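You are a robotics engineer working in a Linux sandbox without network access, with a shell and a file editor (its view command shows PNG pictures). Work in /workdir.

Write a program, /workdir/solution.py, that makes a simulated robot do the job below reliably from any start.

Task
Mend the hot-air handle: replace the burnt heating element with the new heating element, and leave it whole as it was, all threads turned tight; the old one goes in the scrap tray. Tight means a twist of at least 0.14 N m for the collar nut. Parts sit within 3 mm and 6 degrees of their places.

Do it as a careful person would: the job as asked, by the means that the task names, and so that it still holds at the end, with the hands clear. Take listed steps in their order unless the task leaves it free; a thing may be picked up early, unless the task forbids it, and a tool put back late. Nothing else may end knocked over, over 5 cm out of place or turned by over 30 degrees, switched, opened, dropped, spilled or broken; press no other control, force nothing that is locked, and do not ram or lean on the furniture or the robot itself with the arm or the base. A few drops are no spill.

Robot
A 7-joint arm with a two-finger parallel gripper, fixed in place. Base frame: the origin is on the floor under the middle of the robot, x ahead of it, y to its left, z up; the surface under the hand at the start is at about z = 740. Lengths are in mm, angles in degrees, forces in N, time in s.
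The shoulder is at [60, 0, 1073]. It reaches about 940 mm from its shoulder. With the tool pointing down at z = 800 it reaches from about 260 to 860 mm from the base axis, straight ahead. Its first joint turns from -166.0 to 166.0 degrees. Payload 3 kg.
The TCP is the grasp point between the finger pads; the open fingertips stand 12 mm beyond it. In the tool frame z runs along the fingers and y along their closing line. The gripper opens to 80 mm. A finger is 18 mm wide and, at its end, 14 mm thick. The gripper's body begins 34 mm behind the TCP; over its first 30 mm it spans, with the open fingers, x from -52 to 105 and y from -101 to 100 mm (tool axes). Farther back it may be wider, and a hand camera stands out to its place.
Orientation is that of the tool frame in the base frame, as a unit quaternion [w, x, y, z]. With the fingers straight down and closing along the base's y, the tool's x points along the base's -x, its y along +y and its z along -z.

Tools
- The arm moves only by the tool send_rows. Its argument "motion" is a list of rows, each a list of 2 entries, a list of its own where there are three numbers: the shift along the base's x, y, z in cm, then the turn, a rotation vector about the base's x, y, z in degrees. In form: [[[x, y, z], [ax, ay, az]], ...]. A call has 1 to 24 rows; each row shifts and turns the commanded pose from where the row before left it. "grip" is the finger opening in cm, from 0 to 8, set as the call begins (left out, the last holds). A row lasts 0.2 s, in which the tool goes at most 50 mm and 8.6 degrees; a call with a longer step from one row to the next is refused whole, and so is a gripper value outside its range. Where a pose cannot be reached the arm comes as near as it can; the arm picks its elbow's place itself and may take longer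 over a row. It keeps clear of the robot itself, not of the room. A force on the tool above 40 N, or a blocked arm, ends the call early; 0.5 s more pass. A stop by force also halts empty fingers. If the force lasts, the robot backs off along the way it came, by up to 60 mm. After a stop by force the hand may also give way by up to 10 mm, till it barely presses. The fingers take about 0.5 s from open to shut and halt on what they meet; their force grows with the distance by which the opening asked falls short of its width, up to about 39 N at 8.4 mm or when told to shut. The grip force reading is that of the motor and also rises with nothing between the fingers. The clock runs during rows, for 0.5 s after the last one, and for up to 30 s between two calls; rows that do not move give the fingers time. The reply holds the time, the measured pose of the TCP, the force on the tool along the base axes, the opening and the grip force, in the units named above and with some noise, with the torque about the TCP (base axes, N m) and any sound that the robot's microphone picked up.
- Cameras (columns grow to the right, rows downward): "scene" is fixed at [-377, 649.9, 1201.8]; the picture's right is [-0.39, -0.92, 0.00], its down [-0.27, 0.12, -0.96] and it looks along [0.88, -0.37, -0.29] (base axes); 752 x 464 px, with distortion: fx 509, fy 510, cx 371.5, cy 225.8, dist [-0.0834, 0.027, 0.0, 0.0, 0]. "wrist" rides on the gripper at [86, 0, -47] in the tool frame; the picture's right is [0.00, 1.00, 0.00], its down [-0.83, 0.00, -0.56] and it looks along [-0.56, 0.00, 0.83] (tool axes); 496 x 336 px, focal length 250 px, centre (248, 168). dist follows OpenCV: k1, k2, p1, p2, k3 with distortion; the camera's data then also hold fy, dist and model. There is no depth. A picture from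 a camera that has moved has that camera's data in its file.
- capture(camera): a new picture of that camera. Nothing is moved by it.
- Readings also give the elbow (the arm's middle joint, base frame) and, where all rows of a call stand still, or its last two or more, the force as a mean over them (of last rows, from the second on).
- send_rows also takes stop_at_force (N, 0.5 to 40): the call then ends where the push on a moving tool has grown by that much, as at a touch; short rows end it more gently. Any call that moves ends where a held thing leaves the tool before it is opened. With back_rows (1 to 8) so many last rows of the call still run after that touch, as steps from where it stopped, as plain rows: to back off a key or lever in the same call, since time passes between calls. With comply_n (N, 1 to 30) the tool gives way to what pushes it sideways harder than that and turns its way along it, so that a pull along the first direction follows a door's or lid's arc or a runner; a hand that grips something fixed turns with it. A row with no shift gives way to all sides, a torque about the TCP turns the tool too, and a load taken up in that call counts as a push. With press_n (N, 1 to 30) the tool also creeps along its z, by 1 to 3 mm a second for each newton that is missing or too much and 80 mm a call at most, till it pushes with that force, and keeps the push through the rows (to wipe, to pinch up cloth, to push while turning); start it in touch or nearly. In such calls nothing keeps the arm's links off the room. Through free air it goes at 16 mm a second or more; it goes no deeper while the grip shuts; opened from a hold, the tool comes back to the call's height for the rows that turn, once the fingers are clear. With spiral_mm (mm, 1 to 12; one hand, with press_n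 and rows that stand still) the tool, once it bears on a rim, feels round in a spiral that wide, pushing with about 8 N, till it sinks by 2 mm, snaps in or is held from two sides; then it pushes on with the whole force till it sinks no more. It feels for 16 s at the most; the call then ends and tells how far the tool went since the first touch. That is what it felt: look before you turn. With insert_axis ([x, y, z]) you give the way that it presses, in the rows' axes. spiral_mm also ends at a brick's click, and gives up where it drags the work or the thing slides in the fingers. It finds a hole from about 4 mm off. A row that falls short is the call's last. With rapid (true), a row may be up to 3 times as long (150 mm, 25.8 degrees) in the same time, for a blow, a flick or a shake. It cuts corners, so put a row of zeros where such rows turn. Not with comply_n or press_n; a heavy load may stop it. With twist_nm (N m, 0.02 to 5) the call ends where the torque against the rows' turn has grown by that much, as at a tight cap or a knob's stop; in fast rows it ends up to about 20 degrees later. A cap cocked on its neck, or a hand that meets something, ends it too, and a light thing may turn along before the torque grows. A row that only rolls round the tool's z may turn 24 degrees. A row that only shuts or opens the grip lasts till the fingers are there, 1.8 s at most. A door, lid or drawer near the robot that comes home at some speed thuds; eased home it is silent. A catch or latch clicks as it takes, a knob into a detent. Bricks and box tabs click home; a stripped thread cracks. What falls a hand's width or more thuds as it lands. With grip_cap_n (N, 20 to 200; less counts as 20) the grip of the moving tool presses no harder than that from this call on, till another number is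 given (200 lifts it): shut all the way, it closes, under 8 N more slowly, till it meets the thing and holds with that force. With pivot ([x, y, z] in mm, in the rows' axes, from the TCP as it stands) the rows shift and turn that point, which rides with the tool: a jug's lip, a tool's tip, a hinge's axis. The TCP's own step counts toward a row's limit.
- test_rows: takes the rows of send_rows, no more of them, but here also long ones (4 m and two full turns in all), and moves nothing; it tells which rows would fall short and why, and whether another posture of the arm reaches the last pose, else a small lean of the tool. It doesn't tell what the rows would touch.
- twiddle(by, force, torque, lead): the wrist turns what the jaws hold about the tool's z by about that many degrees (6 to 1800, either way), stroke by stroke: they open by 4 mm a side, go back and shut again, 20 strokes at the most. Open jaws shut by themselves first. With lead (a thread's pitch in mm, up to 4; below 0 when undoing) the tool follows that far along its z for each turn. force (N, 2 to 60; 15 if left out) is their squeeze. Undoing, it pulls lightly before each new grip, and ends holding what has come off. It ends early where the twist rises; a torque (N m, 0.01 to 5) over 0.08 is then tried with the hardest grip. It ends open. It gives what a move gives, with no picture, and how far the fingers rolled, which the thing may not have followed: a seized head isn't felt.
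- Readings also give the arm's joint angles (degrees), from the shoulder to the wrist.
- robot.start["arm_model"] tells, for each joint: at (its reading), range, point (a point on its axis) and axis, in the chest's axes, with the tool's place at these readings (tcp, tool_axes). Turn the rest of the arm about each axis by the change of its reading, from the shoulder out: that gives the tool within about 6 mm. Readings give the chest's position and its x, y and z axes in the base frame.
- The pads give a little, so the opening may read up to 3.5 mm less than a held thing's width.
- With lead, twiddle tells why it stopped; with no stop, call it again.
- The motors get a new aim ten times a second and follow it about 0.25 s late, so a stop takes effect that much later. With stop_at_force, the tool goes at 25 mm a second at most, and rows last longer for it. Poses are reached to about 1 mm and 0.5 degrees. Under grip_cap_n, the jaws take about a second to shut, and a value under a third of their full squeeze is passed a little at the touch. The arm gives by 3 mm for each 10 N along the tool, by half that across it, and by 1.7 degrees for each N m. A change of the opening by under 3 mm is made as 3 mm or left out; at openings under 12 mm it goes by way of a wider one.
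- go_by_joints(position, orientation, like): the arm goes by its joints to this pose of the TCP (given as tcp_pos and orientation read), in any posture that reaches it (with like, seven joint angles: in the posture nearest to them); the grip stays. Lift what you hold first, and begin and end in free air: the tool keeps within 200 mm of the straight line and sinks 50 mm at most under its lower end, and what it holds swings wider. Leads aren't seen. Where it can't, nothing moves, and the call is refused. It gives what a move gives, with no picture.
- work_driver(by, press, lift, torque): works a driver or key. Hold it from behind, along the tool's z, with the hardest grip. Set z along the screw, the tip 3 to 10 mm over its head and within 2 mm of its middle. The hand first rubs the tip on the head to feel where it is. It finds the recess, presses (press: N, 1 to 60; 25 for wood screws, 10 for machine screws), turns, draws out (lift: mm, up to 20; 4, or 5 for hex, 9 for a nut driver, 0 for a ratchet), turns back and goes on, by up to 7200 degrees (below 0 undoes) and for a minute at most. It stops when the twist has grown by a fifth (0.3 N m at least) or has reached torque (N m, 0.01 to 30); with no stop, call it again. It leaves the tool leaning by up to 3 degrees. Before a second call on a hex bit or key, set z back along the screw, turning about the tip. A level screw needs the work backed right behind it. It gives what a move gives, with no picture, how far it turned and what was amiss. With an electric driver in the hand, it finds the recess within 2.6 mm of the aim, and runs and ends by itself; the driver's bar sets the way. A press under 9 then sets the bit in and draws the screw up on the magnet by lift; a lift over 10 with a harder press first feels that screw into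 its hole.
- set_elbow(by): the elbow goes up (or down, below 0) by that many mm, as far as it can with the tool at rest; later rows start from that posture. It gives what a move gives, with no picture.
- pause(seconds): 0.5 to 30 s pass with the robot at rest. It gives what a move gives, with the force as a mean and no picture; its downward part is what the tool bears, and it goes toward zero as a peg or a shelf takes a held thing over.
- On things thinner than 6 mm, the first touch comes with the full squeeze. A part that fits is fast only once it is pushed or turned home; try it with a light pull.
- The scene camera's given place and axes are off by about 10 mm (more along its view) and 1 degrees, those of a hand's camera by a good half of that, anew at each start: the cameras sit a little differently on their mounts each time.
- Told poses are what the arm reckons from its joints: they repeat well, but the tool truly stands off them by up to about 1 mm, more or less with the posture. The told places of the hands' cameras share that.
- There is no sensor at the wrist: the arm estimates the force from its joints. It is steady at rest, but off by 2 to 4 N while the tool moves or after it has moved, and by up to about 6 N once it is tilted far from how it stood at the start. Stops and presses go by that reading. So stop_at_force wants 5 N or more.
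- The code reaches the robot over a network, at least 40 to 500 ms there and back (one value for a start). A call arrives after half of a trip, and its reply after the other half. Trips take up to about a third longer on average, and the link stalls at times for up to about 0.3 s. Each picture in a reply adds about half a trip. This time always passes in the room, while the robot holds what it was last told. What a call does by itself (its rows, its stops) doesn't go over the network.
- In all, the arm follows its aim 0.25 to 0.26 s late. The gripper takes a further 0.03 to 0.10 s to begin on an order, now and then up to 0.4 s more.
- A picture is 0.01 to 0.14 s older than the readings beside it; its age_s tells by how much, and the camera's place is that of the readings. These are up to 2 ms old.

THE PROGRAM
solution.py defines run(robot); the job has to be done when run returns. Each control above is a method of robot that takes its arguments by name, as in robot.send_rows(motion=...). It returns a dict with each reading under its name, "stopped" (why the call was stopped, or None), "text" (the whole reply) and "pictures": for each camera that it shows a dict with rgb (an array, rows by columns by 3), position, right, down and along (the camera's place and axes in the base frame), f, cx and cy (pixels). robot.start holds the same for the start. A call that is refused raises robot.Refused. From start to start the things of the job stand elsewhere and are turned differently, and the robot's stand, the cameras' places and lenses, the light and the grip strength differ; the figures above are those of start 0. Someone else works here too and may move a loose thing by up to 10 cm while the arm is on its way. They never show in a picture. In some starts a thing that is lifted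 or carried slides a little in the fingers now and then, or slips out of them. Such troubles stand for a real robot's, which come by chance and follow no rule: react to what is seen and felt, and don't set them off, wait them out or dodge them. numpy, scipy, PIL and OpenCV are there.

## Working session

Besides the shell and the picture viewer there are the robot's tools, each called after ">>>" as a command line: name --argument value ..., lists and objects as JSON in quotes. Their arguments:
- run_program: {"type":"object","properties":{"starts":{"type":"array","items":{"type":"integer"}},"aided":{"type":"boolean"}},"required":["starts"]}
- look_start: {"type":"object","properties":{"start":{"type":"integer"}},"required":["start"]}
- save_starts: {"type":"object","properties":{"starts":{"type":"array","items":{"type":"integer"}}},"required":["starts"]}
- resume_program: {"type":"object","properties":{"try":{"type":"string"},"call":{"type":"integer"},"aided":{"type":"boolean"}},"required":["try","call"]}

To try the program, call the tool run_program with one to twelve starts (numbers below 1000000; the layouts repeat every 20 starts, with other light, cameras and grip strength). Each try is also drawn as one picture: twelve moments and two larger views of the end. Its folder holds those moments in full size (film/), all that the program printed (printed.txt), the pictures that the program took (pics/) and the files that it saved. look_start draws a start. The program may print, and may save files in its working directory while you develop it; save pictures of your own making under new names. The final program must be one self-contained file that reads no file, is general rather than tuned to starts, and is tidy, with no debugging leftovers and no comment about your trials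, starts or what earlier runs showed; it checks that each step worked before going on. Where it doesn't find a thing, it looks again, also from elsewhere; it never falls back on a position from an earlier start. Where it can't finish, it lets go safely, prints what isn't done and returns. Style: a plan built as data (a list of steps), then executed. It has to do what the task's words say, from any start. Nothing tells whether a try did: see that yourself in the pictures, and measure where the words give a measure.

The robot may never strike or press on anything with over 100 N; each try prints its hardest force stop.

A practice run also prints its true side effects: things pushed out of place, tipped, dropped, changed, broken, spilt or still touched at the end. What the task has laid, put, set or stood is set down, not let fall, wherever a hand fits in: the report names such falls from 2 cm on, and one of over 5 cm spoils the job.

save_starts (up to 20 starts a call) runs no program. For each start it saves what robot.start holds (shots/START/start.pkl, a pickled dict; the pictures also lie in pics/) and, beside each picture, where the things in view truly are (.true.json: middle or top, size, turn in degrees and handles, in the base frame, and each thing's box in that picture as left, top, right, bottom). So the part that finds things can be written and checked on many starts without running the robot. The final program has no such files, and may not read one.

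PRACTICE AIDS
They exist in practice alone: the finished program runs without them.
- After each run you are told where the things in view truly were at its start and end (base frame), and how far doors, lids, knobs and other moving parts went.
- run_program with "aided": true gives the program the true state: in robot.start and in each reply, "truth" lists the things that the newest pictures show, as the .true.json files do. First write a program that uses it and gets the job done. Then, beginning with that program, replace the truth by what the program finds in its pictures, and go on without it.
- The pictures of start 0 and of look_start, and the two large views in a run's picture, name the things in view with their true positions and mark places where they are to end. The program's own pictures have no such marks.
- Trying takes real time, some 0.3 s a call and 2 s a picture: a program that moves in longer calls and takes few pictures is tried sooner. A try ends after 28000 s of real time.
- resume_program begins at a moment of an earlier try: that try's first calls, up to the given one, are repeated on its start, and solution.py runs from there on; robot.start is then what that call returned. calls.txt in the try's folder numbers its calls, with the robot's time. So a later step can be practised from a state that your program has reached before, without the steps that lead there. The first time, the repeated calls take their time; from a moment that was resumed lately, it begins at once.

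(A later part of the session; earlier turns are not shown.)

View /workdir/runs/042_start132/film.png

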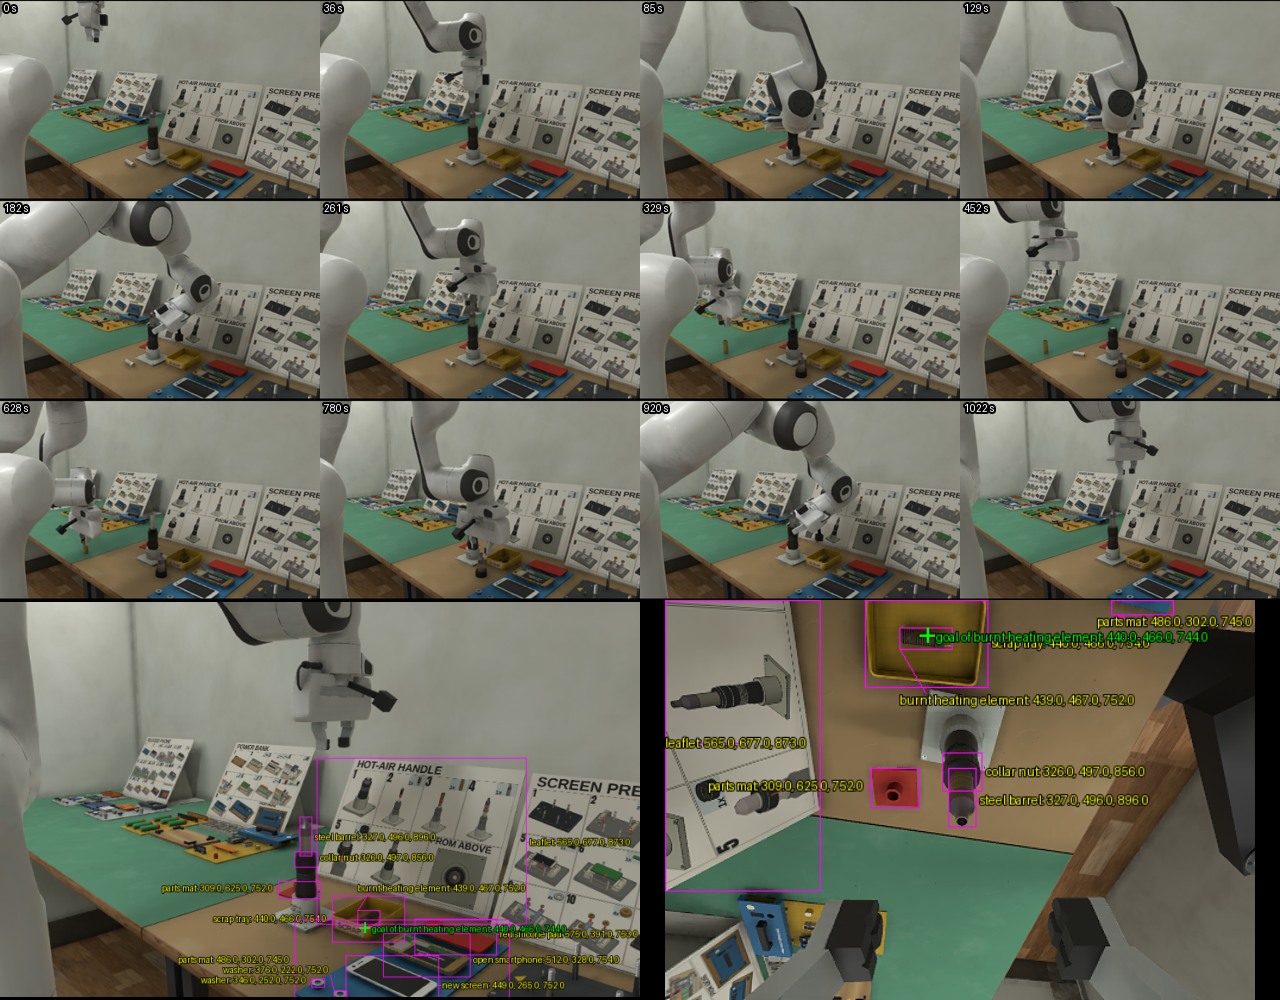

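```bash
cd /workdir && sed -n 1,420p solution.py
```

```text
"""Replace the burnt heating element of a hot-air handle.

Lengths are in mm, angles in degrees, forces in N. A pose of the hand is
[x, y, z, yaw, tilt]: the wrist camera faces the heading `yaw`, and the fingers
lean from straight down toward that heading by `tilt`.
"""
import itertools
import re
import warnings
from typing import NamedTuple

import cv2
import numpy as np
from scipy.ndimage import distance_transform_edt, map_coordinates
from scipy.optimize import least_squares, minimize
from scipy.spatial.transform import Rotation

UP = np.array([0.0, 0.0, 1.0])
TABLE = 740.0
TRAVEL_HEIGHT = 1070.0

# The handle, as heights above the floor and radii.
PLATE_TOP, PLATE_HALF = TABLE + 6.8, 47.7
SHOULDER = TABLE + 118.0
SOCKET_TOP = TABLE + 121.0
NUT_TOP, NUT_LENGTH, NUT_RADIUS, NUT_PITCH = TABLE + 125.0, 19.0, 18.8, 1.5
NOZZLE_TOP, NOZZLE_RADIUS, BORE_RADIUS = TABLE + 194.0, 5.0, 3.85

# The heating element: a ceramic body with two pins at its foot.
BODY_LENGTH, BODY_RADIUS, TOP_RADIUS = 48.0, 7.5, 5.8
PIN_LENGTH, PIN_OFFSET, PIN_RADIUS, HOLE_RADIUS = 7.0, 4.0, 1.05, 1.3


class Part(NamedTuple):
    """A part that stands on the handle."""
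    name: str
    seat: float  # the height of its foot there
    length: float
    radius: float  # the widest
    bore: float  # the radius of the hole in its top
    grip: float  # how far from the foot it is gripped upright
    width: float  # and how wide it is there
    shape: tuple  # convex pieces, each as rings (distance from the foot, radius)
    colours: tuple  # bounds on the logarithms of G, R/G and B/G, the handle's plate being 0


BARREL = Part("barrel", SHOULDER, 76, 19.5, BORE_RADIUS, 46, 22,
              (((0, 11.5), (50, 11), (61, 5.5)), ((61, NOZZLE_RADIUS), (76, NOZZLE_RADIUS))),
              ((-4, -0.45, -0.3), (0.2, 0.35, 0.3)))
SLEEVE = Part("sleeve", SHOULDER, 54, 9.5, 8, 37, 18,
              (((0, 9), (54, 9)),), ((-4, 0.08, -0.9), (0.3, 0.4, -0.35)))
OLD_ELEMENT = Part("old element", SOCKET_TOP - PIN_LENGTH, 55, 8, 0, 41, 15,
                   (((3.5, 7.5), (51.5, 7.5)),), ((-4, 0, -0.5), (-0.6, 0.4, 0.05)))
NEW_ELEMENT = OLD_ELEMENT._replace(name="new element", colours=((-0.6, -0.1, -0.25), (1, 0.2, 0.15)))

# How the barrel may lie: the rise of its foot, and the place of the nut on it.
BARREL_RESTS = ((8, -9), (12, 8), (-4, 34), (20, 30))

TRAY_HALF, TRAY_TOP, TRAY_FLOOR = np.array([60.0, 42.5]), TABLE + 28.0, TABLE + 4.0
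MAT_TOP, CARD_SLOPE, CARD_TOP = TABLE + 4.0, 60.0, TABLE + 270.0


class Trouble(Exception):
    """A step could not be done."""


# ---------------------------------------------------------------- geometry

def unit(vector):
    vector = np.asarray(vector, float)
    return vector / np.linalg.norm(vector, axis=-1, keepdims=True)


def rotation(vector):
    """The matrix of a rotation vector in degrees."""
    return cv2.Rodrigues(np.radians(np.asarray(vector, float)))[0]


def turn_between(start, goal):
    """The rotation vector in degrees that takes one frame to another."""
    return Rotation.from_matrix(goal @ start.T).as_rotvec(degrees=True)


def heading(yaw, rise=0.0):
    yaw, rise = np.radians(yaw), np.radians(rise)
    return np.array([np.cos(yaw) * np.cos(rise), np.sin(yaw) * np.cos(rise), np.sin(rise)])


def bearing(vector):
    return np.degrees(np.arctan2(vector[1], vector[0]))


def wrap(angle, period=360.0):
    return (angle + period / 2) % period - period / 2


def at_height(point, z):
    return np.array([point[0], point[1], z], float)


def make_pose(point, yaw, tilt=0.0):
    return np.array([*point, yaw, tilt], float)


def moved(pose, shift=(0, 0, 0), yaw=0.0, tilt=0.0):
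    return pose + make_pose(shift, yaw, tilt)


def tool_axes(pose):
    """The tool's x, y and z axes as columns."""
    y, z = heading(pose[3] + 90), heading(pose[3], pose[4] - 90)
    return np.column_stack([heading(pose[3] + 180, -pose[4]), y, z])


def steps_between(start, goal, step, turn_step):
    """Evenly spaced poses after `start`, up to and including `goal`."""
    way = goal - start
    count = max(np.linalg.norm(way[:3]) / step, np.linalg.norm(way[3:]) / turn_step, 1)
    return np.linspace(start, goal, int(np.ceil(count - 1e-6)) + 1)[1:]


def lattice(*ranges):
    return np.array(list(itertools.product(*ranges)), float)


def square_grid(centre, reach, step):
    line = np.arange(-reach, reach + step / 2, step)
    return lattice(line, line, [0]) + centre


# Balls on the forearm: along it from the wrist, along the wrist's axis, radius.
FOREARM = np.array([(0, -8, 52), (0, 35, 58), (0, 80, 58), (-55, 95, 38), (-100, 88, 38), (-140, 78, 38),
                    (-180, 50, 52), (-220, 0, 62), (-280, 0, 65), (-340, 0, 80)], float)
MOST_SWIVEL = 42.0


class Kinematics:
    """The arm's joints, from the model given at the start."""

    def __init__(self, start):
        model = start["arm_model"]
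        chest, origin = np.array(start["chest axes"]).T, np.array(start["chest position"])
        self.zero = np.array(model["at"])
        self.low, self.high = np.array(model["range"]).T
        self.low[3] = max(self.low[3], 28)  # the elbow is stretched out at about this angle
        self.points = np.array(model["point"]) @ chest.T + origin
        self.axes = unit(np.array(model["axis"]) @ chest.T)
        self.tcp = chest @ model["tcp"] + origin
        self.tool = Rotation.from_matrix(chest @ np.array(model["tool_axes"]).T).as_matrix()
        self.shoulder = self.points[1]

    def forward(self, joints):
        """The TCP, the tool's axes, and a point and the axis of every joint."""
        turn, shift, points, axes = np.eye(3), np.zeros(3), [], []
        for point, axis, angle in zip(self.points, self.axes, joints - self.zero):
            points.append(turn @ point + shift)
            axes.append(turn @ axis)
            turn = turn @ rotation(axis * angle)
            shift = points[-1] - turn @ point
        return turn @ self.tcp + shift, turn @ self.tool, np.array(points), np.array(axes)

    def solve(self, pose, joints, rounds=8):
        """The joints nearest to the given ones that reach the pose, or None."""
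        goal = tool_axes(pose)
        for _ in range(rounds):
            tcp, tool, points, axes = self.forward(joints)
            error = np.r_[(pose[:3] - tcp) / 300, cv2.Rodrigues(goal @ tool.T)[0].ravel()]
            if np.linalg.norm(error) < 0.003:
                return joints
            jacobian = np.vstack([np.cross(axes, tcp - points).T / 300, axes.T])
            change = np.degrees(jacobian.T @ np.linalg.solve(jacobian @ jacobian.T + 1e-4 * np.eye(6), error))
            joints = np.clip(joints + change * min(1, 15 / np.abs(change).max()), self.low, self.high)
        return None

    def upright_posture(self, pose):
        """Elbow-up joints for a pose with the fingers straight down, or None."""
        facing = bearing(pose[:3] - self.shoulder)
        middle = (self.low[6] + self.high[6]) / 2
        roll = middle + wrap(facing - pose[3] - middle)
        return self.solve(pose, np.array([facing, 0, 0, 110, 0, 80, roll]), 40)

    def margin(self, joints):
        """How far the posture is from a joint's end, from a straight wrist, or from an elbow swung out."""
        points = self.forward(joints)[2]
        reach = unit(points[5] - self.shoulder)
        elbow, up = (unit(np.cross(reach, v)) for v in (points[3] - self.shoulder, UP))
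        swivel = np.degrees(np.arccos(np.clip(elbow @ up, -1, 1)))
        return min(np.minimum(joints - self.low, self.high - joints).min(), abs(joints[5]) - 8, MOST_SWIVEL - swivel)

    def links(self, joints):
        """Balls [x, y, z, radius] that cover the forearm and the wrist."""
        tcp, tool, points, axes = self.forward(joints)
        forearm = points[5] + FOREARM[:, :1] * axes[4] + FOREARM[:, 1:2] * axes[5]
        housing = tcp - np.outer([165, 205, 240], tool[:, 2])
        return np.column_stack([np.vstack([forearm, housing]), np.r_[FOREARM[:, 2], 48, 48, 48]])


# ---------------------------------------------------------------- pictures

FINGER_ROW = 228  # the wrist camera sees the fingers from this row on
LIGHTER, DARKER, BLUER, GOLDEN = (0.33,) * 3, (-0.33,) * 3, (0, 0, 1), (0.7, 0, -0.7)


class Outline(NamedTuple):
    """A piece of a thing's outline."""
    points: np.ndarray
    tangents: np.ndarray
    outward: np.ndarray
    gain: tuple  # the weights of R, G and B in which the inside exceeds the outside; None for any change


class View:
    """A picture with its camera; `mount` corrects the camera's told place."""

    def __init__(self, picture, mount=np.zeros(6)):
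        self.rgb = picture["rgb"].astype(np.float32)
        self.told_place = np.array(picture["position"], float)
        axes = np.column_stack([picture[name] for name in ("right", "down", "along")])
        self.told_axes = Rotation.from_matrix(axes).as_matrix()
        self.focal = np.array([picture["f"], picture.get("fy", picture["f"])])
        self.centre = np.array([picture["cx"], picture["cy"]]) - 0.5
        self.distortion = picture.get("dist", (0, 0))
        self.remount(mount)

    def remount(self, mount):
        self.place = self.told_place + self.told_axes @ mount[:3]
        self.axes = self.told_axes @ rotation(mount[3:])

    def pixels(self, points):
        local = (points - self.place) @ self.axes
        flat = local[..., :2] / np.maximum(local[..., 2:], 1e-3)
        square = np.minimum((flat ** 2).sum(-1, keepdims=True), 4)
        return flat * (1 + self.distortion[0] * square + self.distortion[1] * square ** 2) * self.focal + self.centre

    def sample(self, pixels, image=None):
        """Colours at sub-pixel places; NaN outside the picture."""
        image = self.rgb if image is None else image
        count = pixels.size // 2
        sheet = np.resize(pixels.astype(np.float32), (-(-count // 1024), 1024, 2))
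        found = cv2.remap(image, sheet, None, cv2.INTER_LINEAR, borderValue=(np.nan,) * 4)
        return found.reshape(-1, 3)[:count].reshape(pixels.shape[:-1] + (3,))

    def colours(self, points, image=None):
        return self.sample(self.pixels(points), image)

    def ground(self, height):
        """The point of a level plane that each pixel shows."""
        flat = (np.stack(np.indices(self.rgb.shape[:2])[::-1], -1) - self.centre) / self.focal
        rays = np.dstack([flat, np.ones(flat.shape[:2])]) @ self.axes.T
        return self.place + rays * (height - self.place[2]) / np.minimum(rays[..., 2:], -0.05)

    def silhouette(self, pieces):
        """A mask of the convex hulls of several sets of points."""
        mask = np.zeros(self.rgb.shape[:2], np.uint8)
        for points in pieces:
            points = points[(points - self.place) @ self.axes[:, 2] > 10]
            if len(points):
                corners = np.int32(8 * self.pixels(points).clip(-2e3, 2e3))
                cv2.fillConvexPoly(mask, cv2.convexHull(corners), 1, shift=3)
        return mask

    def facing(self, centre, axis):
        """Two directions across an axis: toward the camera, and sideways."""
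        toward = self.place - centre
        toward = unit(toward - axis * (toward @ axis))
        return toward, np.cross(axis, toward)

    def flanks(self, centre, axis, span, radius, gain, count=10):
        """Both sides of a cylinder's silhouette."""
        toward, side = self.facing(centre, axis)
        sine = min(radius / ((self.place - centre) @ toward), 0.9)
        outward = np.repeat([sign * side * np.sqrt(1 - sine ** 2) + sine * toward for sign in (1, -1)], count, 0)
        spine = np.tile(centre + np.outer(np.linspace(*span, count), axis), (2, 1))
        return Outline(spine + radius * outward, np.tile(axis, (2 * count, 1)), outward, gain)

    def rim(self, centre, axis, radius, span, gain, outward=None, count=12):
        """An arc of a circle; its angle 0 is the point nearest to the camera."""
        toward, side = self.facing(centre, axis)
        angles = np.radians(np.linspace(*span, count))[:, None]
        radial = np.cos(angles) * toward + np.sin(angles) * side
        outward = radial if outward is None else np.tile(outward, (count, 1))
        return Outline(centre + radius * radial, np.cross(axis, radial), outward, gain)

    def edges(self, outline, reach):
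        """The strongest edge across each outline point: pixel, normal and weight."""
        here = self.pixels(outline.points)
        along = unit(self.pixels(outline.points + 0.3 * outline.tangents) - here)
        normal = along[:, ::-1] * [1, -1]
        normal[((self.pixels(outline.points + 0.3 * outline.outward) - here) * normal).sum(1) < 0] *= -1
        offsets = np.arange(-reach - 1, reach + 1.01, 0.25)
        across = here[:, None] + offsets[:, None] * normal[:, None]
        profile = np.mean([self.sample(across + k * along[:, None]) for k in (-1, 0, 1)], 0)
        drop, offsets = profile[:, :-6] - profile[:, 6:], offsets[3:-3]
        strength = np.linalg.norm(drop, axis=2) / 1.7 if outline.gain is None else drop @ outline.gain
        inside = np.isfinite(strength).all(1)
        strength = np.nan_to_num(strength)
        peak, best = strength.max(1), offsets[strength.argmax(1)]
        mass = np.maximum(strength - 0.6 * peak[:, None], 0) * (np.abs(offsets - best[:, None]) < 1.6)
        offset = mass @ offsets / np.maximum(mass.sum(1), 1e-6)
        weight = inside * (np.abs(best) < reach) * np.clip(peak / 15 - 0.3, 0, 1)
        return here + normal * offset[:, None], normal, weight


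def fit_outlines(views, model, guess, spread, reaches=(6, 4, 2)):
    """Fit parameters so that model(view, parameters) lies on the views' edges.

    Returns the parameters and the share of the outline that found its edge.
    """
    guess = values = np.array(guess, float)
    for reach in reaches:
        seen = [[view.edges(outline, reach) for outline in model(view, values)] for view in views]

        def misses(trial):
            return np.concatenate([weight * ((view.pixels(outline.points) - pixel) * normal).sum(1)
                                   for view, edges in zip(views, seen)
                                   for outline, (pixel, normal, weight) in zip(model(view, trial), edges)])

        scale = reach / 6
        values = guess + spread * least_squares(
            lambda change: np.r_[misses(guess + spread * change), scale * change],
            (values - guess) / spread, loss="cauchy", f_scale=scale, max_nfev=15).x
    weights = np.concatenate([weight for edges in seen for _, _, weight in edges])
    return values, np.mean(np.abs(misses(values)) < 0.8 * weights)


def spot_handle(view, places):
    """The place that looks most like a black grip on a pale plate, or None."""
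    toward = unit((view.place - places) * [1, 1, 0])[:, None]
    side, image = np.cross(UP, toward), cv2.GaussianBlur(view.rgb, (0, 0), 0.8)

    def colours(local):
        points = places[:, None] + toward * local[:, :1] + side * local[:, 1:2] + UP * local[:, 2:]
        return view.colours(points, image) + 4

    def front_arc(radius, height, span):
        return np.array([radius * heading(angle) + UP * height for angle in range(-span, span + 1, 20)])

    grip = colours(lattice([12], [-9, 0, 9], range(44, 116, 10)))
    beside = colours(lattice([0], [-29, 29], range(55, 116, 15)))
    plate = colours(np.vstack([front_arc(37, 6, 100), front_arc(27, 18, 40)]))
    white = np.log(np.median(plate, 1))
    table = np.log(colours(front_arc(78, 0, 100))) - white[:, None]
    dark = np.percentile(grip.max(2), 85, axis=1)
    evidence = np.nan_to_num([np.log(np.percentile(plate.min(2), 15, axis=1) / dark) / 0.7,
                              np.log(np.percentile(beside.max(2), 30, axis=1) / dark) / 0.4,
                              np.percentile(np.ptp(table, axis=2), 30, axis=1) / 0.4,
                              (0.6 - np.ptp(white, axis=1)) / 0.25], nan=-1)
    score = np.minimum(evidence, 1).min(0) + 0.1 * np.minimum(evidence, 2).mean(0)
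    return places[score.argmax()] if score.max() > 0.85 else None


def calibrate(views, place):
    """Fit the camera's mount, the handle's place and its plate's yaw together."""
    ring = np.arange(0, 360, 5)
    corners = sum(np.nansum(view.colours(at_height(place, PLATE_TOP) + 57 * np.array([heading(a) for a in ring]))[:, 2]
                            * np.exp(4j * np.radians(ring))) for view in views)
    yaw = np.degrees(np.angle(corners)) / 4 + 45

    def model(view, values):
        view.remount(values[:6])
        axis = values[6:8]
        outlines = [view.rim(at_height(axis, NOZZLE_TOP), UP, BORE_RADIUS, (0, 330), DARKER),
                    view.flanks(at_height(axis, NUT_TOP), UP, (-16, -6), NUT_RADIUS, DARKER, 4)]
        for side in (0, 90, 180, 270):
            if (view.told_place - place) @ heading(yaw + side) < PLATE_HALF + 8:
                outward, along = heading(values[8] + side), heading(values[8] + side + 90)
                points = at_height(axis, PLATE_TOP) + PLATE_HALF * outward + np.outer(np.linspace(-42, 42, 16), along)
                outlines.append(Outline(points, np.tile(along, (16, 1)), np.tile(outward, (16, 1)), BLUER))
        return outlines

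    values, share = fit_outlines(views, model, [0] * 6 + [*place[:2], yaw],
                                 np.array([5, 5, 10, 0.6, 0.6, 0.6, 8, 8, 8]), (12, 8, 5, 3, 2))
    return values[:6], at_height(values[6:8], TABLE), values[8], share


def turned_piece(foot, yaw, rise, rings):
    """Points on rings (from the foot, radius) round an axis."""
    angles = np.radians(np.arange(0, 360, 22.5))[:, None]
    circle = np.cos(angles) * heading(yaw + 90) + np.sin(angles) * heading(yaw, rise + 90)
    return np.vstack([foot + along * heading(yaw, rise) + radius * circle for along, radius in rings])


def post_piece(place, radius, top):
    return turned_piece(at_height(place, TABLE), 0, 90, ((0, radius), (top - TABLE, radius)))


def resting_part(part, floor, values):
    """The middle and the pieces of a part at [x, y, yaw of the foot, rise of the foot, place of the nut]."""
    x, y, yaw, rise, nut = values
    nut = np.clip(nut, -12, 50)
    shape = part.shape + (((nut, NUT_RADIUS), (nut + NUT_LENGTH, NUT_RADIUS)),) * (part is BARREL)
    pieces = [turned_piece(part.length / 2 * heading(yaw, rise), yaw + 180, -rise, rings) for rings in shape]
    middle = np.array([x, y, floor - np.vstack(pieces)[:, 2].min()])
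    return middle, [middle + piece for piece in pieces]


def fit_silhouette(views, masks, part, spot, guesses, steps):
    """Lay a part that rests near a spot over masks (1: part, 0: other, NaN: hidden).

    Returns the overlap, the part's middle, and the values for resting_part.
    """
    floor, window = spot[2], turned_piece(spot, 0, 90, ((0, part.length), (part.length + 10, 35)))
    shown = [np.uint8(np.isfinite(mask)) for mask in masks]
    marked = [np.uint8(mask > 0) & view.silhouette([window]) for view, mask in zip(views, masks)]
    free = np.flatnonzero(steps)

    def overlap(values):
        pieces = resting_part(part, floor, values)[1]
        covers = [view.silhouette(pieces) & seen for view, seen in zip(views, shown)]
        both, either = (np.array([cv2.countNonZero(join(cover, mask)) for cover, mask in zip(covers, marked)])
                        for join in (np.bitwise_and, np.bitwise_or))
        weights = np.minimum(either / 400, 1)
        return weights @ (both / np.maximum(either, 1)) / max(weights.sum(), 1.5)

    guess, moves = np.array(max(guesses, key=overlap), float), np.diag(steps)[free]
    options = {"initial_simplex": np.eye(len(free) + 1)[:, 1:], "xatol": 0.05, "fatol": 0.002, "maxfev": 250}
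    found = minimize(lambda x: -overlap(guess + x @ moves), np.zeros(len(free)), method="Nelder-Mead", options=options)
    values = guess + found.x @ moves
    return -found.fun, resting_part(part, floor, values)[0], values
```

>>> run_program --starts '[133,134,135,136,137,138,139,140,141,142]' --aided false

```text
start 133: the program ran to its end; ended at 1069 s after 645 calls; force stops 0; side effects: none; picture: runs/043_start133/film.png
truly, at the start (base frame, mm): steel barrel middle [362.0, 603.0, 896.0], turned -45.0 degrees; new heating element middle [444.0, 763.0, 747.0], turned -167.0 degrees; collar nut middle [362.0, 603.0, 856.0], turned -45.0 degrees; scrap top [474.0, 603.0, 744.0], turned -18.0 degrees; washer middle [441.0, 299.0, 752.0], turned -45.0 degrees; washer middle [471.0, 269.0, 752.0], turned -45.0 degrees; washer middle [411.0, 328.0, 752.0], turned -45.0 degrees; washer middle [382.0, 358.0, 752.0], turned -45.0 degrees; new screen middle [484.0, 371.0, 752.0], turned -45.0 degrees; end fence middle [536.0, 245.0, 750.0], turned 135.0 degrees; parts mat middle [521.0, 408.0, 745.0], turned -45.0 degrees; open smartphone middle [547.0, 434.0, 754.0], turned -45.0 degrees
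truly, at the end (base frame, mm): steel barrel middle [362.0, 602.0, 896.0], turned -45.0 degrees; collar nut middle [362.0, 603.0, 856.0], turned -41.0 degrees; burnt heating element middle [464.0, 593.0, 752.0], turned -169.0 degrees; scrap top [475.0, 603.0, 744.0], turned -18.0 degrees; scrap tray middle [475.0, 603.0, 754.0], turned -18.0 degrees; parts mat middle [311.0, 700.0, 752.0], turned -38.0 degrees; open smartphone middle [547.0, 434.0, 754.0], turned -45.0 degrees; washer middle [382.0, 358.0, 752.0], turned -45.0 degrees; new screen middle [484.0, 371.0, 752.0], turned -45.0 degrees; parts mat middle [521.0, 408.0, 745.0], turned -45.0 degrees; red silicone pad middle [610.0, 497.0, 753.0], turned -45.0 degrees; leaflet middle [609.0, 795.0, 873.0], turned -44.0 degrees; washer middle [411.0, 328.0, 752.0], turned -45.0 degrees; washer middle [441.0, 299.0, 752.0], turned -45.0 degrees; washer middle [471.0, 269.0, 752.0], turned -45.0 degrees
Trouble: the sleeve has slipped out of the fingers.
Trouble: the sleeve has slipped out of the fingers.
Trouble: the sleeve has slipped out of the fingers.
Trouble: the sleeve has slipped out of the fingers.
The handle is mended.

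start 134: the program ran to its end; ended at 773 s after 432 calls; force stops 0; side effects: none; picture: runs/043_start134/film.png
truly, at the start (base frame, mm): steel barrel middle [327.0, 567.0, 896.0], turned -45.0 degrees; new heating element middle [249.0, 538.0, 747.0], turned -98.0 degrees; collar nut middle [327.0, 567.0, 856.0], turned -45.0 degrees; scrap top [445.0, 530.0, 744.0], turned -45.0 degrees; washer middle [346.0, 322.0, 752.0], turned -45.0 degrees; washer middle [376.0, 293.0, 752.0], turned -45.0 degrees; washer middle [406.0, 263.0, 752.0], turned -45.0 degrees; new screen middle [449.0, 336.0, 752.0], turned -45.0 degrees; washer middle [436.0, 233.0, 752.0], turned -45.0 degrees
truly, at the end (base frame, mm): steel barrel middle [327.0, 567.0, 896.0], turned -45.0 degrees; collar nut middle [327.0, 567.0, 856.0], turned -29.0 degrees; burnt heating element middle [442.0, 531.0, 752.0], turned -75.0 degrees; scrap top [444.0, 530.0, 744.0], turned -45.0 degrees; scrap tray middle [444.0, 530.0, 754.0], turned -45.0 degrees; parts mat middle [349.0, 676.0, 752.0], turned -33.0 degrees; leaflet middle [562.0, 744.0, 873.0], turned -48.0 degrees; open smartphone middle [512.0, 399.0, 754.0], turned -45.0 degrees; red silicone pad middle [575.0, 462.0, 753.0], turned -45.0 degrees; parts mat middle [486.0, 373.0, 745.0], turned -45.0 degrees; new screen middle [449.0, 336.0, 752.0], turned -45.0 degrees; washer middle [346.0, 322.0, 752.0], turned -45.0 degrees; washer middle [376.0, 293.0, 752.0], turned -45.0 degrees; washer middle [406.0, 263.0, 752.0], turned -45.0 degrees
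Trouble: the new element was not between the fingers.
The handle is mended.

start 135: the program ran to its end; ended at 782 s after 459 calls; force stops 0; side effects: none; picture: runs/043_start135/film.png
truly, at the start (base frame, mm): steel barrel middle [170.0, -482.0, 896.0], turned -180.0 degrees; new heating element middle [166.0, -595.0, 747.0], turned -52.0 degrees; collar nut middle [170.0, -482.0, 856.0], turned 180.0 degrees; scrap top [75.0, -553.0, 744.0], turned 176.0 degrees; open smartphone middle [-80.0, -494.0, 754.0], turned -180.0 degrees; new screen middle [-80.0, -405.0, 752.0], turned -180.0 degrees; parts mat middle [-80.0, -457.0, 745.0], turned -180.0 degrees; red silicone pad middle [-80.0, -583.0, 753.0], turned -180.0 degrees; washer middle [-143.0, -323.0, 752.0], turned -180.0 degrees; washer middle [-101.0, -323.0, 752.0], turned -180.0 degrees; end fence middle [-205.0, -352.0, 750.0], turned 0.0 degrees; washer middle [-59.0, -323.0, 752.0], turned -180.0 degrees
truly, at the end (base frame, mm): steel barrel middle [170.0, -482.0, 896.0], turned -90.0 degrees; collar nut middle [170.0, -482.0, 856.0], turned -73.0 degrees; burnt heating element middle [78.0, -548.0, 752.0], turned 176.0 degrees; scrap top [75.0, -553.0, 744.0], turned 176.0 degrees; scrap tray middle [75.0, -553.0, 754.0], turned 176.0 degrees; leaflet middle [125.0, -756.0, 873.0], turned -180.0 degrees; open smartphone middle [-80.0, -494.0, 754.0], turned -180.0 degrees; parts mat middle [291.0, -549.0, 752.0], turned 174.0 degrees; parts mat middle [-80.0, -457.0, 745.0], turned -180.0 degrees; new screen middle [-80.0, -405.0, 752.0], turned -180.0 degrees; red silicone pad middle [-80.0, -583.0, 753.0], turned -180.0 degrees; washer middle [-17.0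, -323.0, 752.0], turned -180.0 degrees; washer middle [-59.0, -323.0, 752.0], turned -180.0 degrees; washer middle [-101.0, -323.0, 752.0], turned -180.0 degrees; washer middle [-143.0, -323.0, 752.0], turned -180.0 degrees
Trouble: the new element has slipped out of the fingers.
The handle is mended.

start 136: the program ran to its end; ended at 815 s after 434 calls; force stops 0; side effects: none; picture: runs/043_start136/film.png
truly, at the start (base frame, mm): steel barrel middle [532.0, 170.0, 896.0], turned -90.0 degrees; new heating element middle [598.0, 247.0, 747.0], turned 94.0 degrees; collar nut middle [532.0, 170.0, 856.0], turned -90.0 degrees; scrap top [607.0, 64.0, 744.0], turned -91.0 degrees
truly, at the end (base frame, mm): steel barrel middle [532.0, 170.0, 896.0], turned -92.0 degrees; collar nut middle [532.0, 170.0, 856.0], turned -72.0 degrees; burnt heating element middle [581.0, 68.0, 752.0], turned -121.0 degrees; scrap top [607.0, 64.0, 744.0], turned -91.0 degrees; scrap tray middle [607.0, 64.0, 754.0], turned -91.0 degrees; leaflet middle [784.0, 140.0, 873.0], turned -90.0 degrees; open smartphone middle [544.0, -80.0, 754.0], turned -90.0 degrees; parts mat middle [603.0, 288.0, 752.0], turned -88.0 degrees; red silicone pad middle [633.0, -80.0, 753.0], turned -90.0 degrees; parts mat middle [507.0, -80.0, 745.0], turned -90.0 degrees; new screen middle [455.0, -80.0, 752.0], turned -90.0 degrees; washer middle [373.0, -17.0, 752.0], turned -90.0 degrees
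Trouble: the barrel has slipped out of the fingers.
The handle is mended.

start 137: the program ran to its end; ended at 895 s after 532 calls; force stops 0; side effects: none; picture: runs/043_start137/film.png
truly, at the start (base frame, mm): steel barrel middle [362.0, 603.0, 896.0], turned -45.0 degrees; new heating element middle [421.0, 663.0, 747.0], turned -33.0 degrees; collar nut middle [362.0, 603.0, 856.0], turned -45.0 degrees; scrap top [499.0, 590.0, 744.0], turned -45.0 degrees; washer middle [471.0, 269.0, 752.0], turned -45.0 degrees; end fence middle [536.0, 245.0, 750.0], turned 135.0 degrees; washer middle [441.0, 299.0, 752.0], turned -45.0 degrees; washer middle [411.0, 328.0, 752.0], turned -45.0 degrees; clamp bar middle [592.0, 147.0, 745.0], turned 45.0 degrees; new screen middle [484.0, 371.0, 752.0], turned -45.0 degrees; washer middle [382.0, 358.0, 752.0], turned -45.0 degrees; clamp bar middle [634.0, 189.0, 745.0], turned 45.0 degrees; parts mat middle [521.0, 408.0, 745.0], turned -45.0 degrees; open smartphone middle [547.0, 434.0, 754.0], turned -45.0 degrees; end fence middle [690.0, 90.0, 750.0], turned -45.0 degrees
truly, at the end (base frame, mm): steel barrel middle [362.0, 603.0, 896.0], turned -45.0 degrees; collar nut middle [362.0, 603.0, 856.0], turned -4.0 degrees; burnt heating element middle [520.0, 605.0, 752.0], turned 105.0 degrees; scrap top [499.0, 590.0, 744.0], turned -45.0 degrees; scrap tray middle [499.0, 590.0, 754.0], turned -45.0 degrees; open smartphone middle [547.0, 434.0, 754.0], turned -45.0 degrees; leaflet middle [587.0, 777.0, 873.0], turned -47.0 degrees; parts mat middle [379.0, 750.0, 752.0], turned -71.0 degrees; new screen middle [484.0, 371.0, 752.0], turned -45.0 degrees; washer middle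 [382.0, 358.0, 752.0], turned -45.0 degrees; parts mat middle [521.0, 408.0, 745.0], turned -45.0 degrees; red silicone pad middle [610.0, 497.0, 753.0], turned -45.0 degrees; washer middle [411.0, 328.0, 752.0], turned -45.0 degrees
The handle is mended.

start 138: the program ran to its end; ended at 807 s after 400 calls; force stops 0; side effects: none; picture: runs/043_start138/film.png
truly, at the start (base frame, mm): steel barrel middle [362.0, 532.0, 896.0], turned -45.0 degrees; new heating element middle [296.0, 425.0, 747.0], turned -156.0 degrees; collar nut middle [362.0, 532.0, 856.0], turned -45.0 degrees; scrap top [500.0, 554.0, 744.0], turned -11.0 degrees; washer middle [382.0, 287.0, 752.0], turned -45.0 degrees; washer middle [412.0, 257.0, 752.0], turned -45.0 degrees; washer middle [441.0, 228.0, 752.0], turned -45.0 degrees; washer middle [471.0, 198.0, 752.0], turned -45.0 degrees; new screen middle [484.0, 301.0, 752.0], turned -45.0 degrees; end fence middle [536.0, 174.0, 750.0], turned 135.0 degrees; parts mat middle [521.0, 337.0, 745.0], turned -45.0 degrees; open smartphone middle [547.0, 363.0, 754.0], turned -45.0 degrees
truly, at the end (base frame, mm): steel barrel middle [363.0, 532.0, 896.0], turned -164.0 degrees; collar nut middle [362.0, 532.0, 856.0], turned -146.0 degrees; burnt heating element middle [494.0, 560.0, 752.0], turned -162.0 degrees; scrap top [500.0, 554.0, 744.0], turned -11.0 degrees; scrap tray middle [500.0, 554.0, 754.0], turned -11.0 degrees; open smartphone middle [547.0, 363.0, 754.0], turned -45.0 degrees; parts mat middle [386.0, 690.0, 752.0], turned -54.0 degrees; leaflet middle [608.0, 718.0, 873.0], turned -46.0 degrees; parts mat middle [521.0, 337.0, 745.0], turned -45.0 degrees; red silicone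 pad middle [610.0, 426.0, 753.0], turned -45.0 degrees; new screen middle [484.0, 301.0, 752.0], turned -45.0 degrees; washer middle [382.0, 287.0, 752.0], turned -45.0 degrees; washer middle [412.0, 257.0, 752.0], turned -45.0 degrees; washer middle [441.0, 228.0, 752.0], turned -45.0 degrees; washer middle [471.0, 198.0, 752.0], turned -45.0 degrees
The handle is mended.

start 139: the program ran to its end; ended at 757 s after 408 calls; force stops 0; side effects: none; picture: runs/043_start139/film.png
truly, at the start (base frame, mm): steel barrel middle [362.0, 532.0, 896.0], turned -45.0 degrees; new heating element middle [329.0, 741.0, 747.0], turned 162.0 degrees; collar nut middle [362.0, 532.0, 856.0], turned -45.0 degrees; scrap top [487.0, 514.0, 744.0], turned -40.0 degrees
truly, at the end (base frame, mm): steel barrel middle [362.0, 532.0, 896.0], turned -45.0 degrees; collar nut middle [362.0, 532.0, 856.0], turned -22.0 degrees; burnt heating element middle [477.0, 511.0, 752.0], turned -72.0 degrees; scrap top [486.0, 514.0, 744.0], turned -40.0 degrees; scrap tray middle [486.0, 514.0, 754.0], turned -40.0 degrees; leaflet middle [587.0, 694.0, 873.0], turned -45.0 degrees; parts mat middle [365.0, 652.0, 752.0], turned -16.0 degrees; open smartphone middle [547.0, 364.0, 754.0], turned -45.0 degrees; parts mat middle [521.0, 337.0, 745.0], turned -45.0 degrees; new screen middle [484.0, 301.0, 752.0], turned -45.0 degrees; red silicone pad middle [610.0, 427.0, 753.0], turned -45.0 degrees; washer middle [382.0, 287.0, 752.0], turned -45.0 degrees; washer middle [411.0, 258.0, 752.0], turned -45.0 degrees; washer middle [441.0, 228.0, 752.0], turned -45.0 degrees; washer middle [471.0, 198.0, 752.0], turned -45.0 degrees
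The handle is mended.

start 140: the program ran to its end; ended at 829 s after 406 calls; force stops 0; side effects: none; picture: runs/043_start140/film.png
truly, at the start (base frame, mm): steel barrel middle [327.0, 426.0, 896.0], turned -45.0 degrees; new heating element middle [223.0, 422.0, 747.0], turned 5.0 degrees; collar nut middle [327.0, 426.0, 856.0], turned -45.0 degrees; scrap top [454.0, 408.0, 744.0], turned -48.0 degrees
truly, at the end (base frame, mm): steel barrel middle [327.0, 426.0, 896.0], turned -45.0 degrees; collar nut middle [327.0, 426.0, 856.0], turned -25.0 degrees; burnt heating element middle [447.0, 405.0, 752.0], turned -47.0 degrees; scrap top [454.0, 408.0, 744.0], turned -48.0 degrees; scrap tray middle [454.0, 408.0, 754.0], turned -48.0 degrees; leaflet middle [552.0, 586.0, 873.0], turned -44.0 degrees; parts mat middle [365.0, 554.0, 752.0], turned -39.0 degrees; open smartphone middle [512.0, 258.0, 754.0], turned -45.0 degrees; new screen middle [449.0, 195.0, 752.0], turned -45.0 degrees; parts mat middle [486.0, 231.0, 745.0], turned -45.0 degrees; washer middle [346.0, 181.0, 752.0], turned -45.0 degrees; red silicone pad middle [575.0, 321.0, 753.0], turned -45.0 degrees; washer middle [376.0, 151.0, 752.0], turned -45.0 degrees; washer middle [406.0, 122.0, 752.0], turned -45.0 degrees; washer middle [436.0, 92.0, 752.0], turned -45.0 degrees
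Trouble: the new element is not where it was seen.
The handle is mended.

start 141: the program ran to its end; ended at 969 s after 456 calls; force stops 0; side effects: none; picture: runs/043_start141/film.png
truly, at the start (base frame, mm): steel barrel middle [256.0, 496.0, 896.0], turned -45.0 degrees; new heating element middle [206.0, 676.0, 747.0], turned -149.0 degrees; collar nut middle [256.0, 496.0, 856.0], turned -45.0 degrees; scrap top [370.0, 464.0, 744.0], turned -41.0 degrees
truly, at the end (base frame, mm): steel barrel middle [256.0, 496.0, 896.0], turned -46.0 degrees; collar nut middle [256.0, 496.0, 856.0], turned -28.0 degrees; burnt heating element middle [363.0, 455.0, 752.0], turned -42.0 degrees; scrap top [362.0, 454.0, 744.0], turned -41.0 degrees; scrap tray middle [362.0, 454.0, 754.0], turned -41.0 degrees; leaflet middle [469.0, 652.0, 873.0], turned -43.0 degrees; open smartphone middle [441.0, 328.0, 754.0], turned -45.0 degrees; parts mat middle [172.0, 586.0, 752.0], turned -57.0 degrees; red silicone pad middle [504.0, 391.0, 753.0], turned -45.0 degrees; parts mat middle [415.0, 302.0, 745.0], turned -45.0 degrees; new screen middle [378.0, 265.0, 752.0], turned -45.0 degrees; washer middle [276.0, 252.0, 752.0], turned -45.0 degrees; washer middle [305.0, 222.0, 752.0], turned -45.0 degrees; washer middle [335.0, 192.0, 752.0], turned -45.0 degrees; washer middle [365.0, 163.0, 752.0], turned -45.0 degrees
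Trouble: the sleeve has slipped out of the fingers.
Trouble: the old element found nothing to rest on.
The handle is mended.

start 142: the program ran to its end; ended at 743 s after 395 calls; force stops 0; side effects: none; picture: runs/043_start142/film.png
truly, at the start (base frame, mm): steel barrel middle [256.0, 567.0, 896.0], turned -45.0 degrees; new heating element middle [314.0, 636.0, 747.0], turned 89.0 degrees; collar nut middle [256.0, 567.0, 856.0], turned -45.0 degrees; scrap top [382.0, 548.0, 744.0], turned -47.0 degrees; washer middle [276.0, 322.0, 752.0], turned -45.0 degrees; washer middle [305.0, 293.0, 752.0], turned -45.0 degrees
truly, at the end (base frame, mm): steel barrel middle [257.0, 567.0, 896.0], turned -45.0 degrees; collar nut middle [256.0, 567.0, 856.0], turned -28.0 degrees; burnt heating element middle [382.0, 549.0, 752.0], turned -45.0 degrees; scrap top [382.0, 548.0, 744.0], turned -47.0 degrees; scrap tray middle [382.0, 548.0, 754.0], turned -47.0 degrees; open smartphone middle [441.0, 399.0, 754.0], turned -45.0 degrees; red silicone pad middle [504.0, 462.0, 753.0], turned -45.0 degrees; leaflet middle [514.0, 763.0, 873.0], turned -44.0 degrees; parts mat middle [415.0, 373.0, 745.0], turned -45.0 degrees; new screen middle [378.0, 336.0, 752.0], turned -45.0 degrees; parts mat middle [297.0, 752.0, 752.0], turned -72.0 degrees; washer middle [276.0, 322.0, 752.0], turned -45.0 degrees
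The handle is mended.
```

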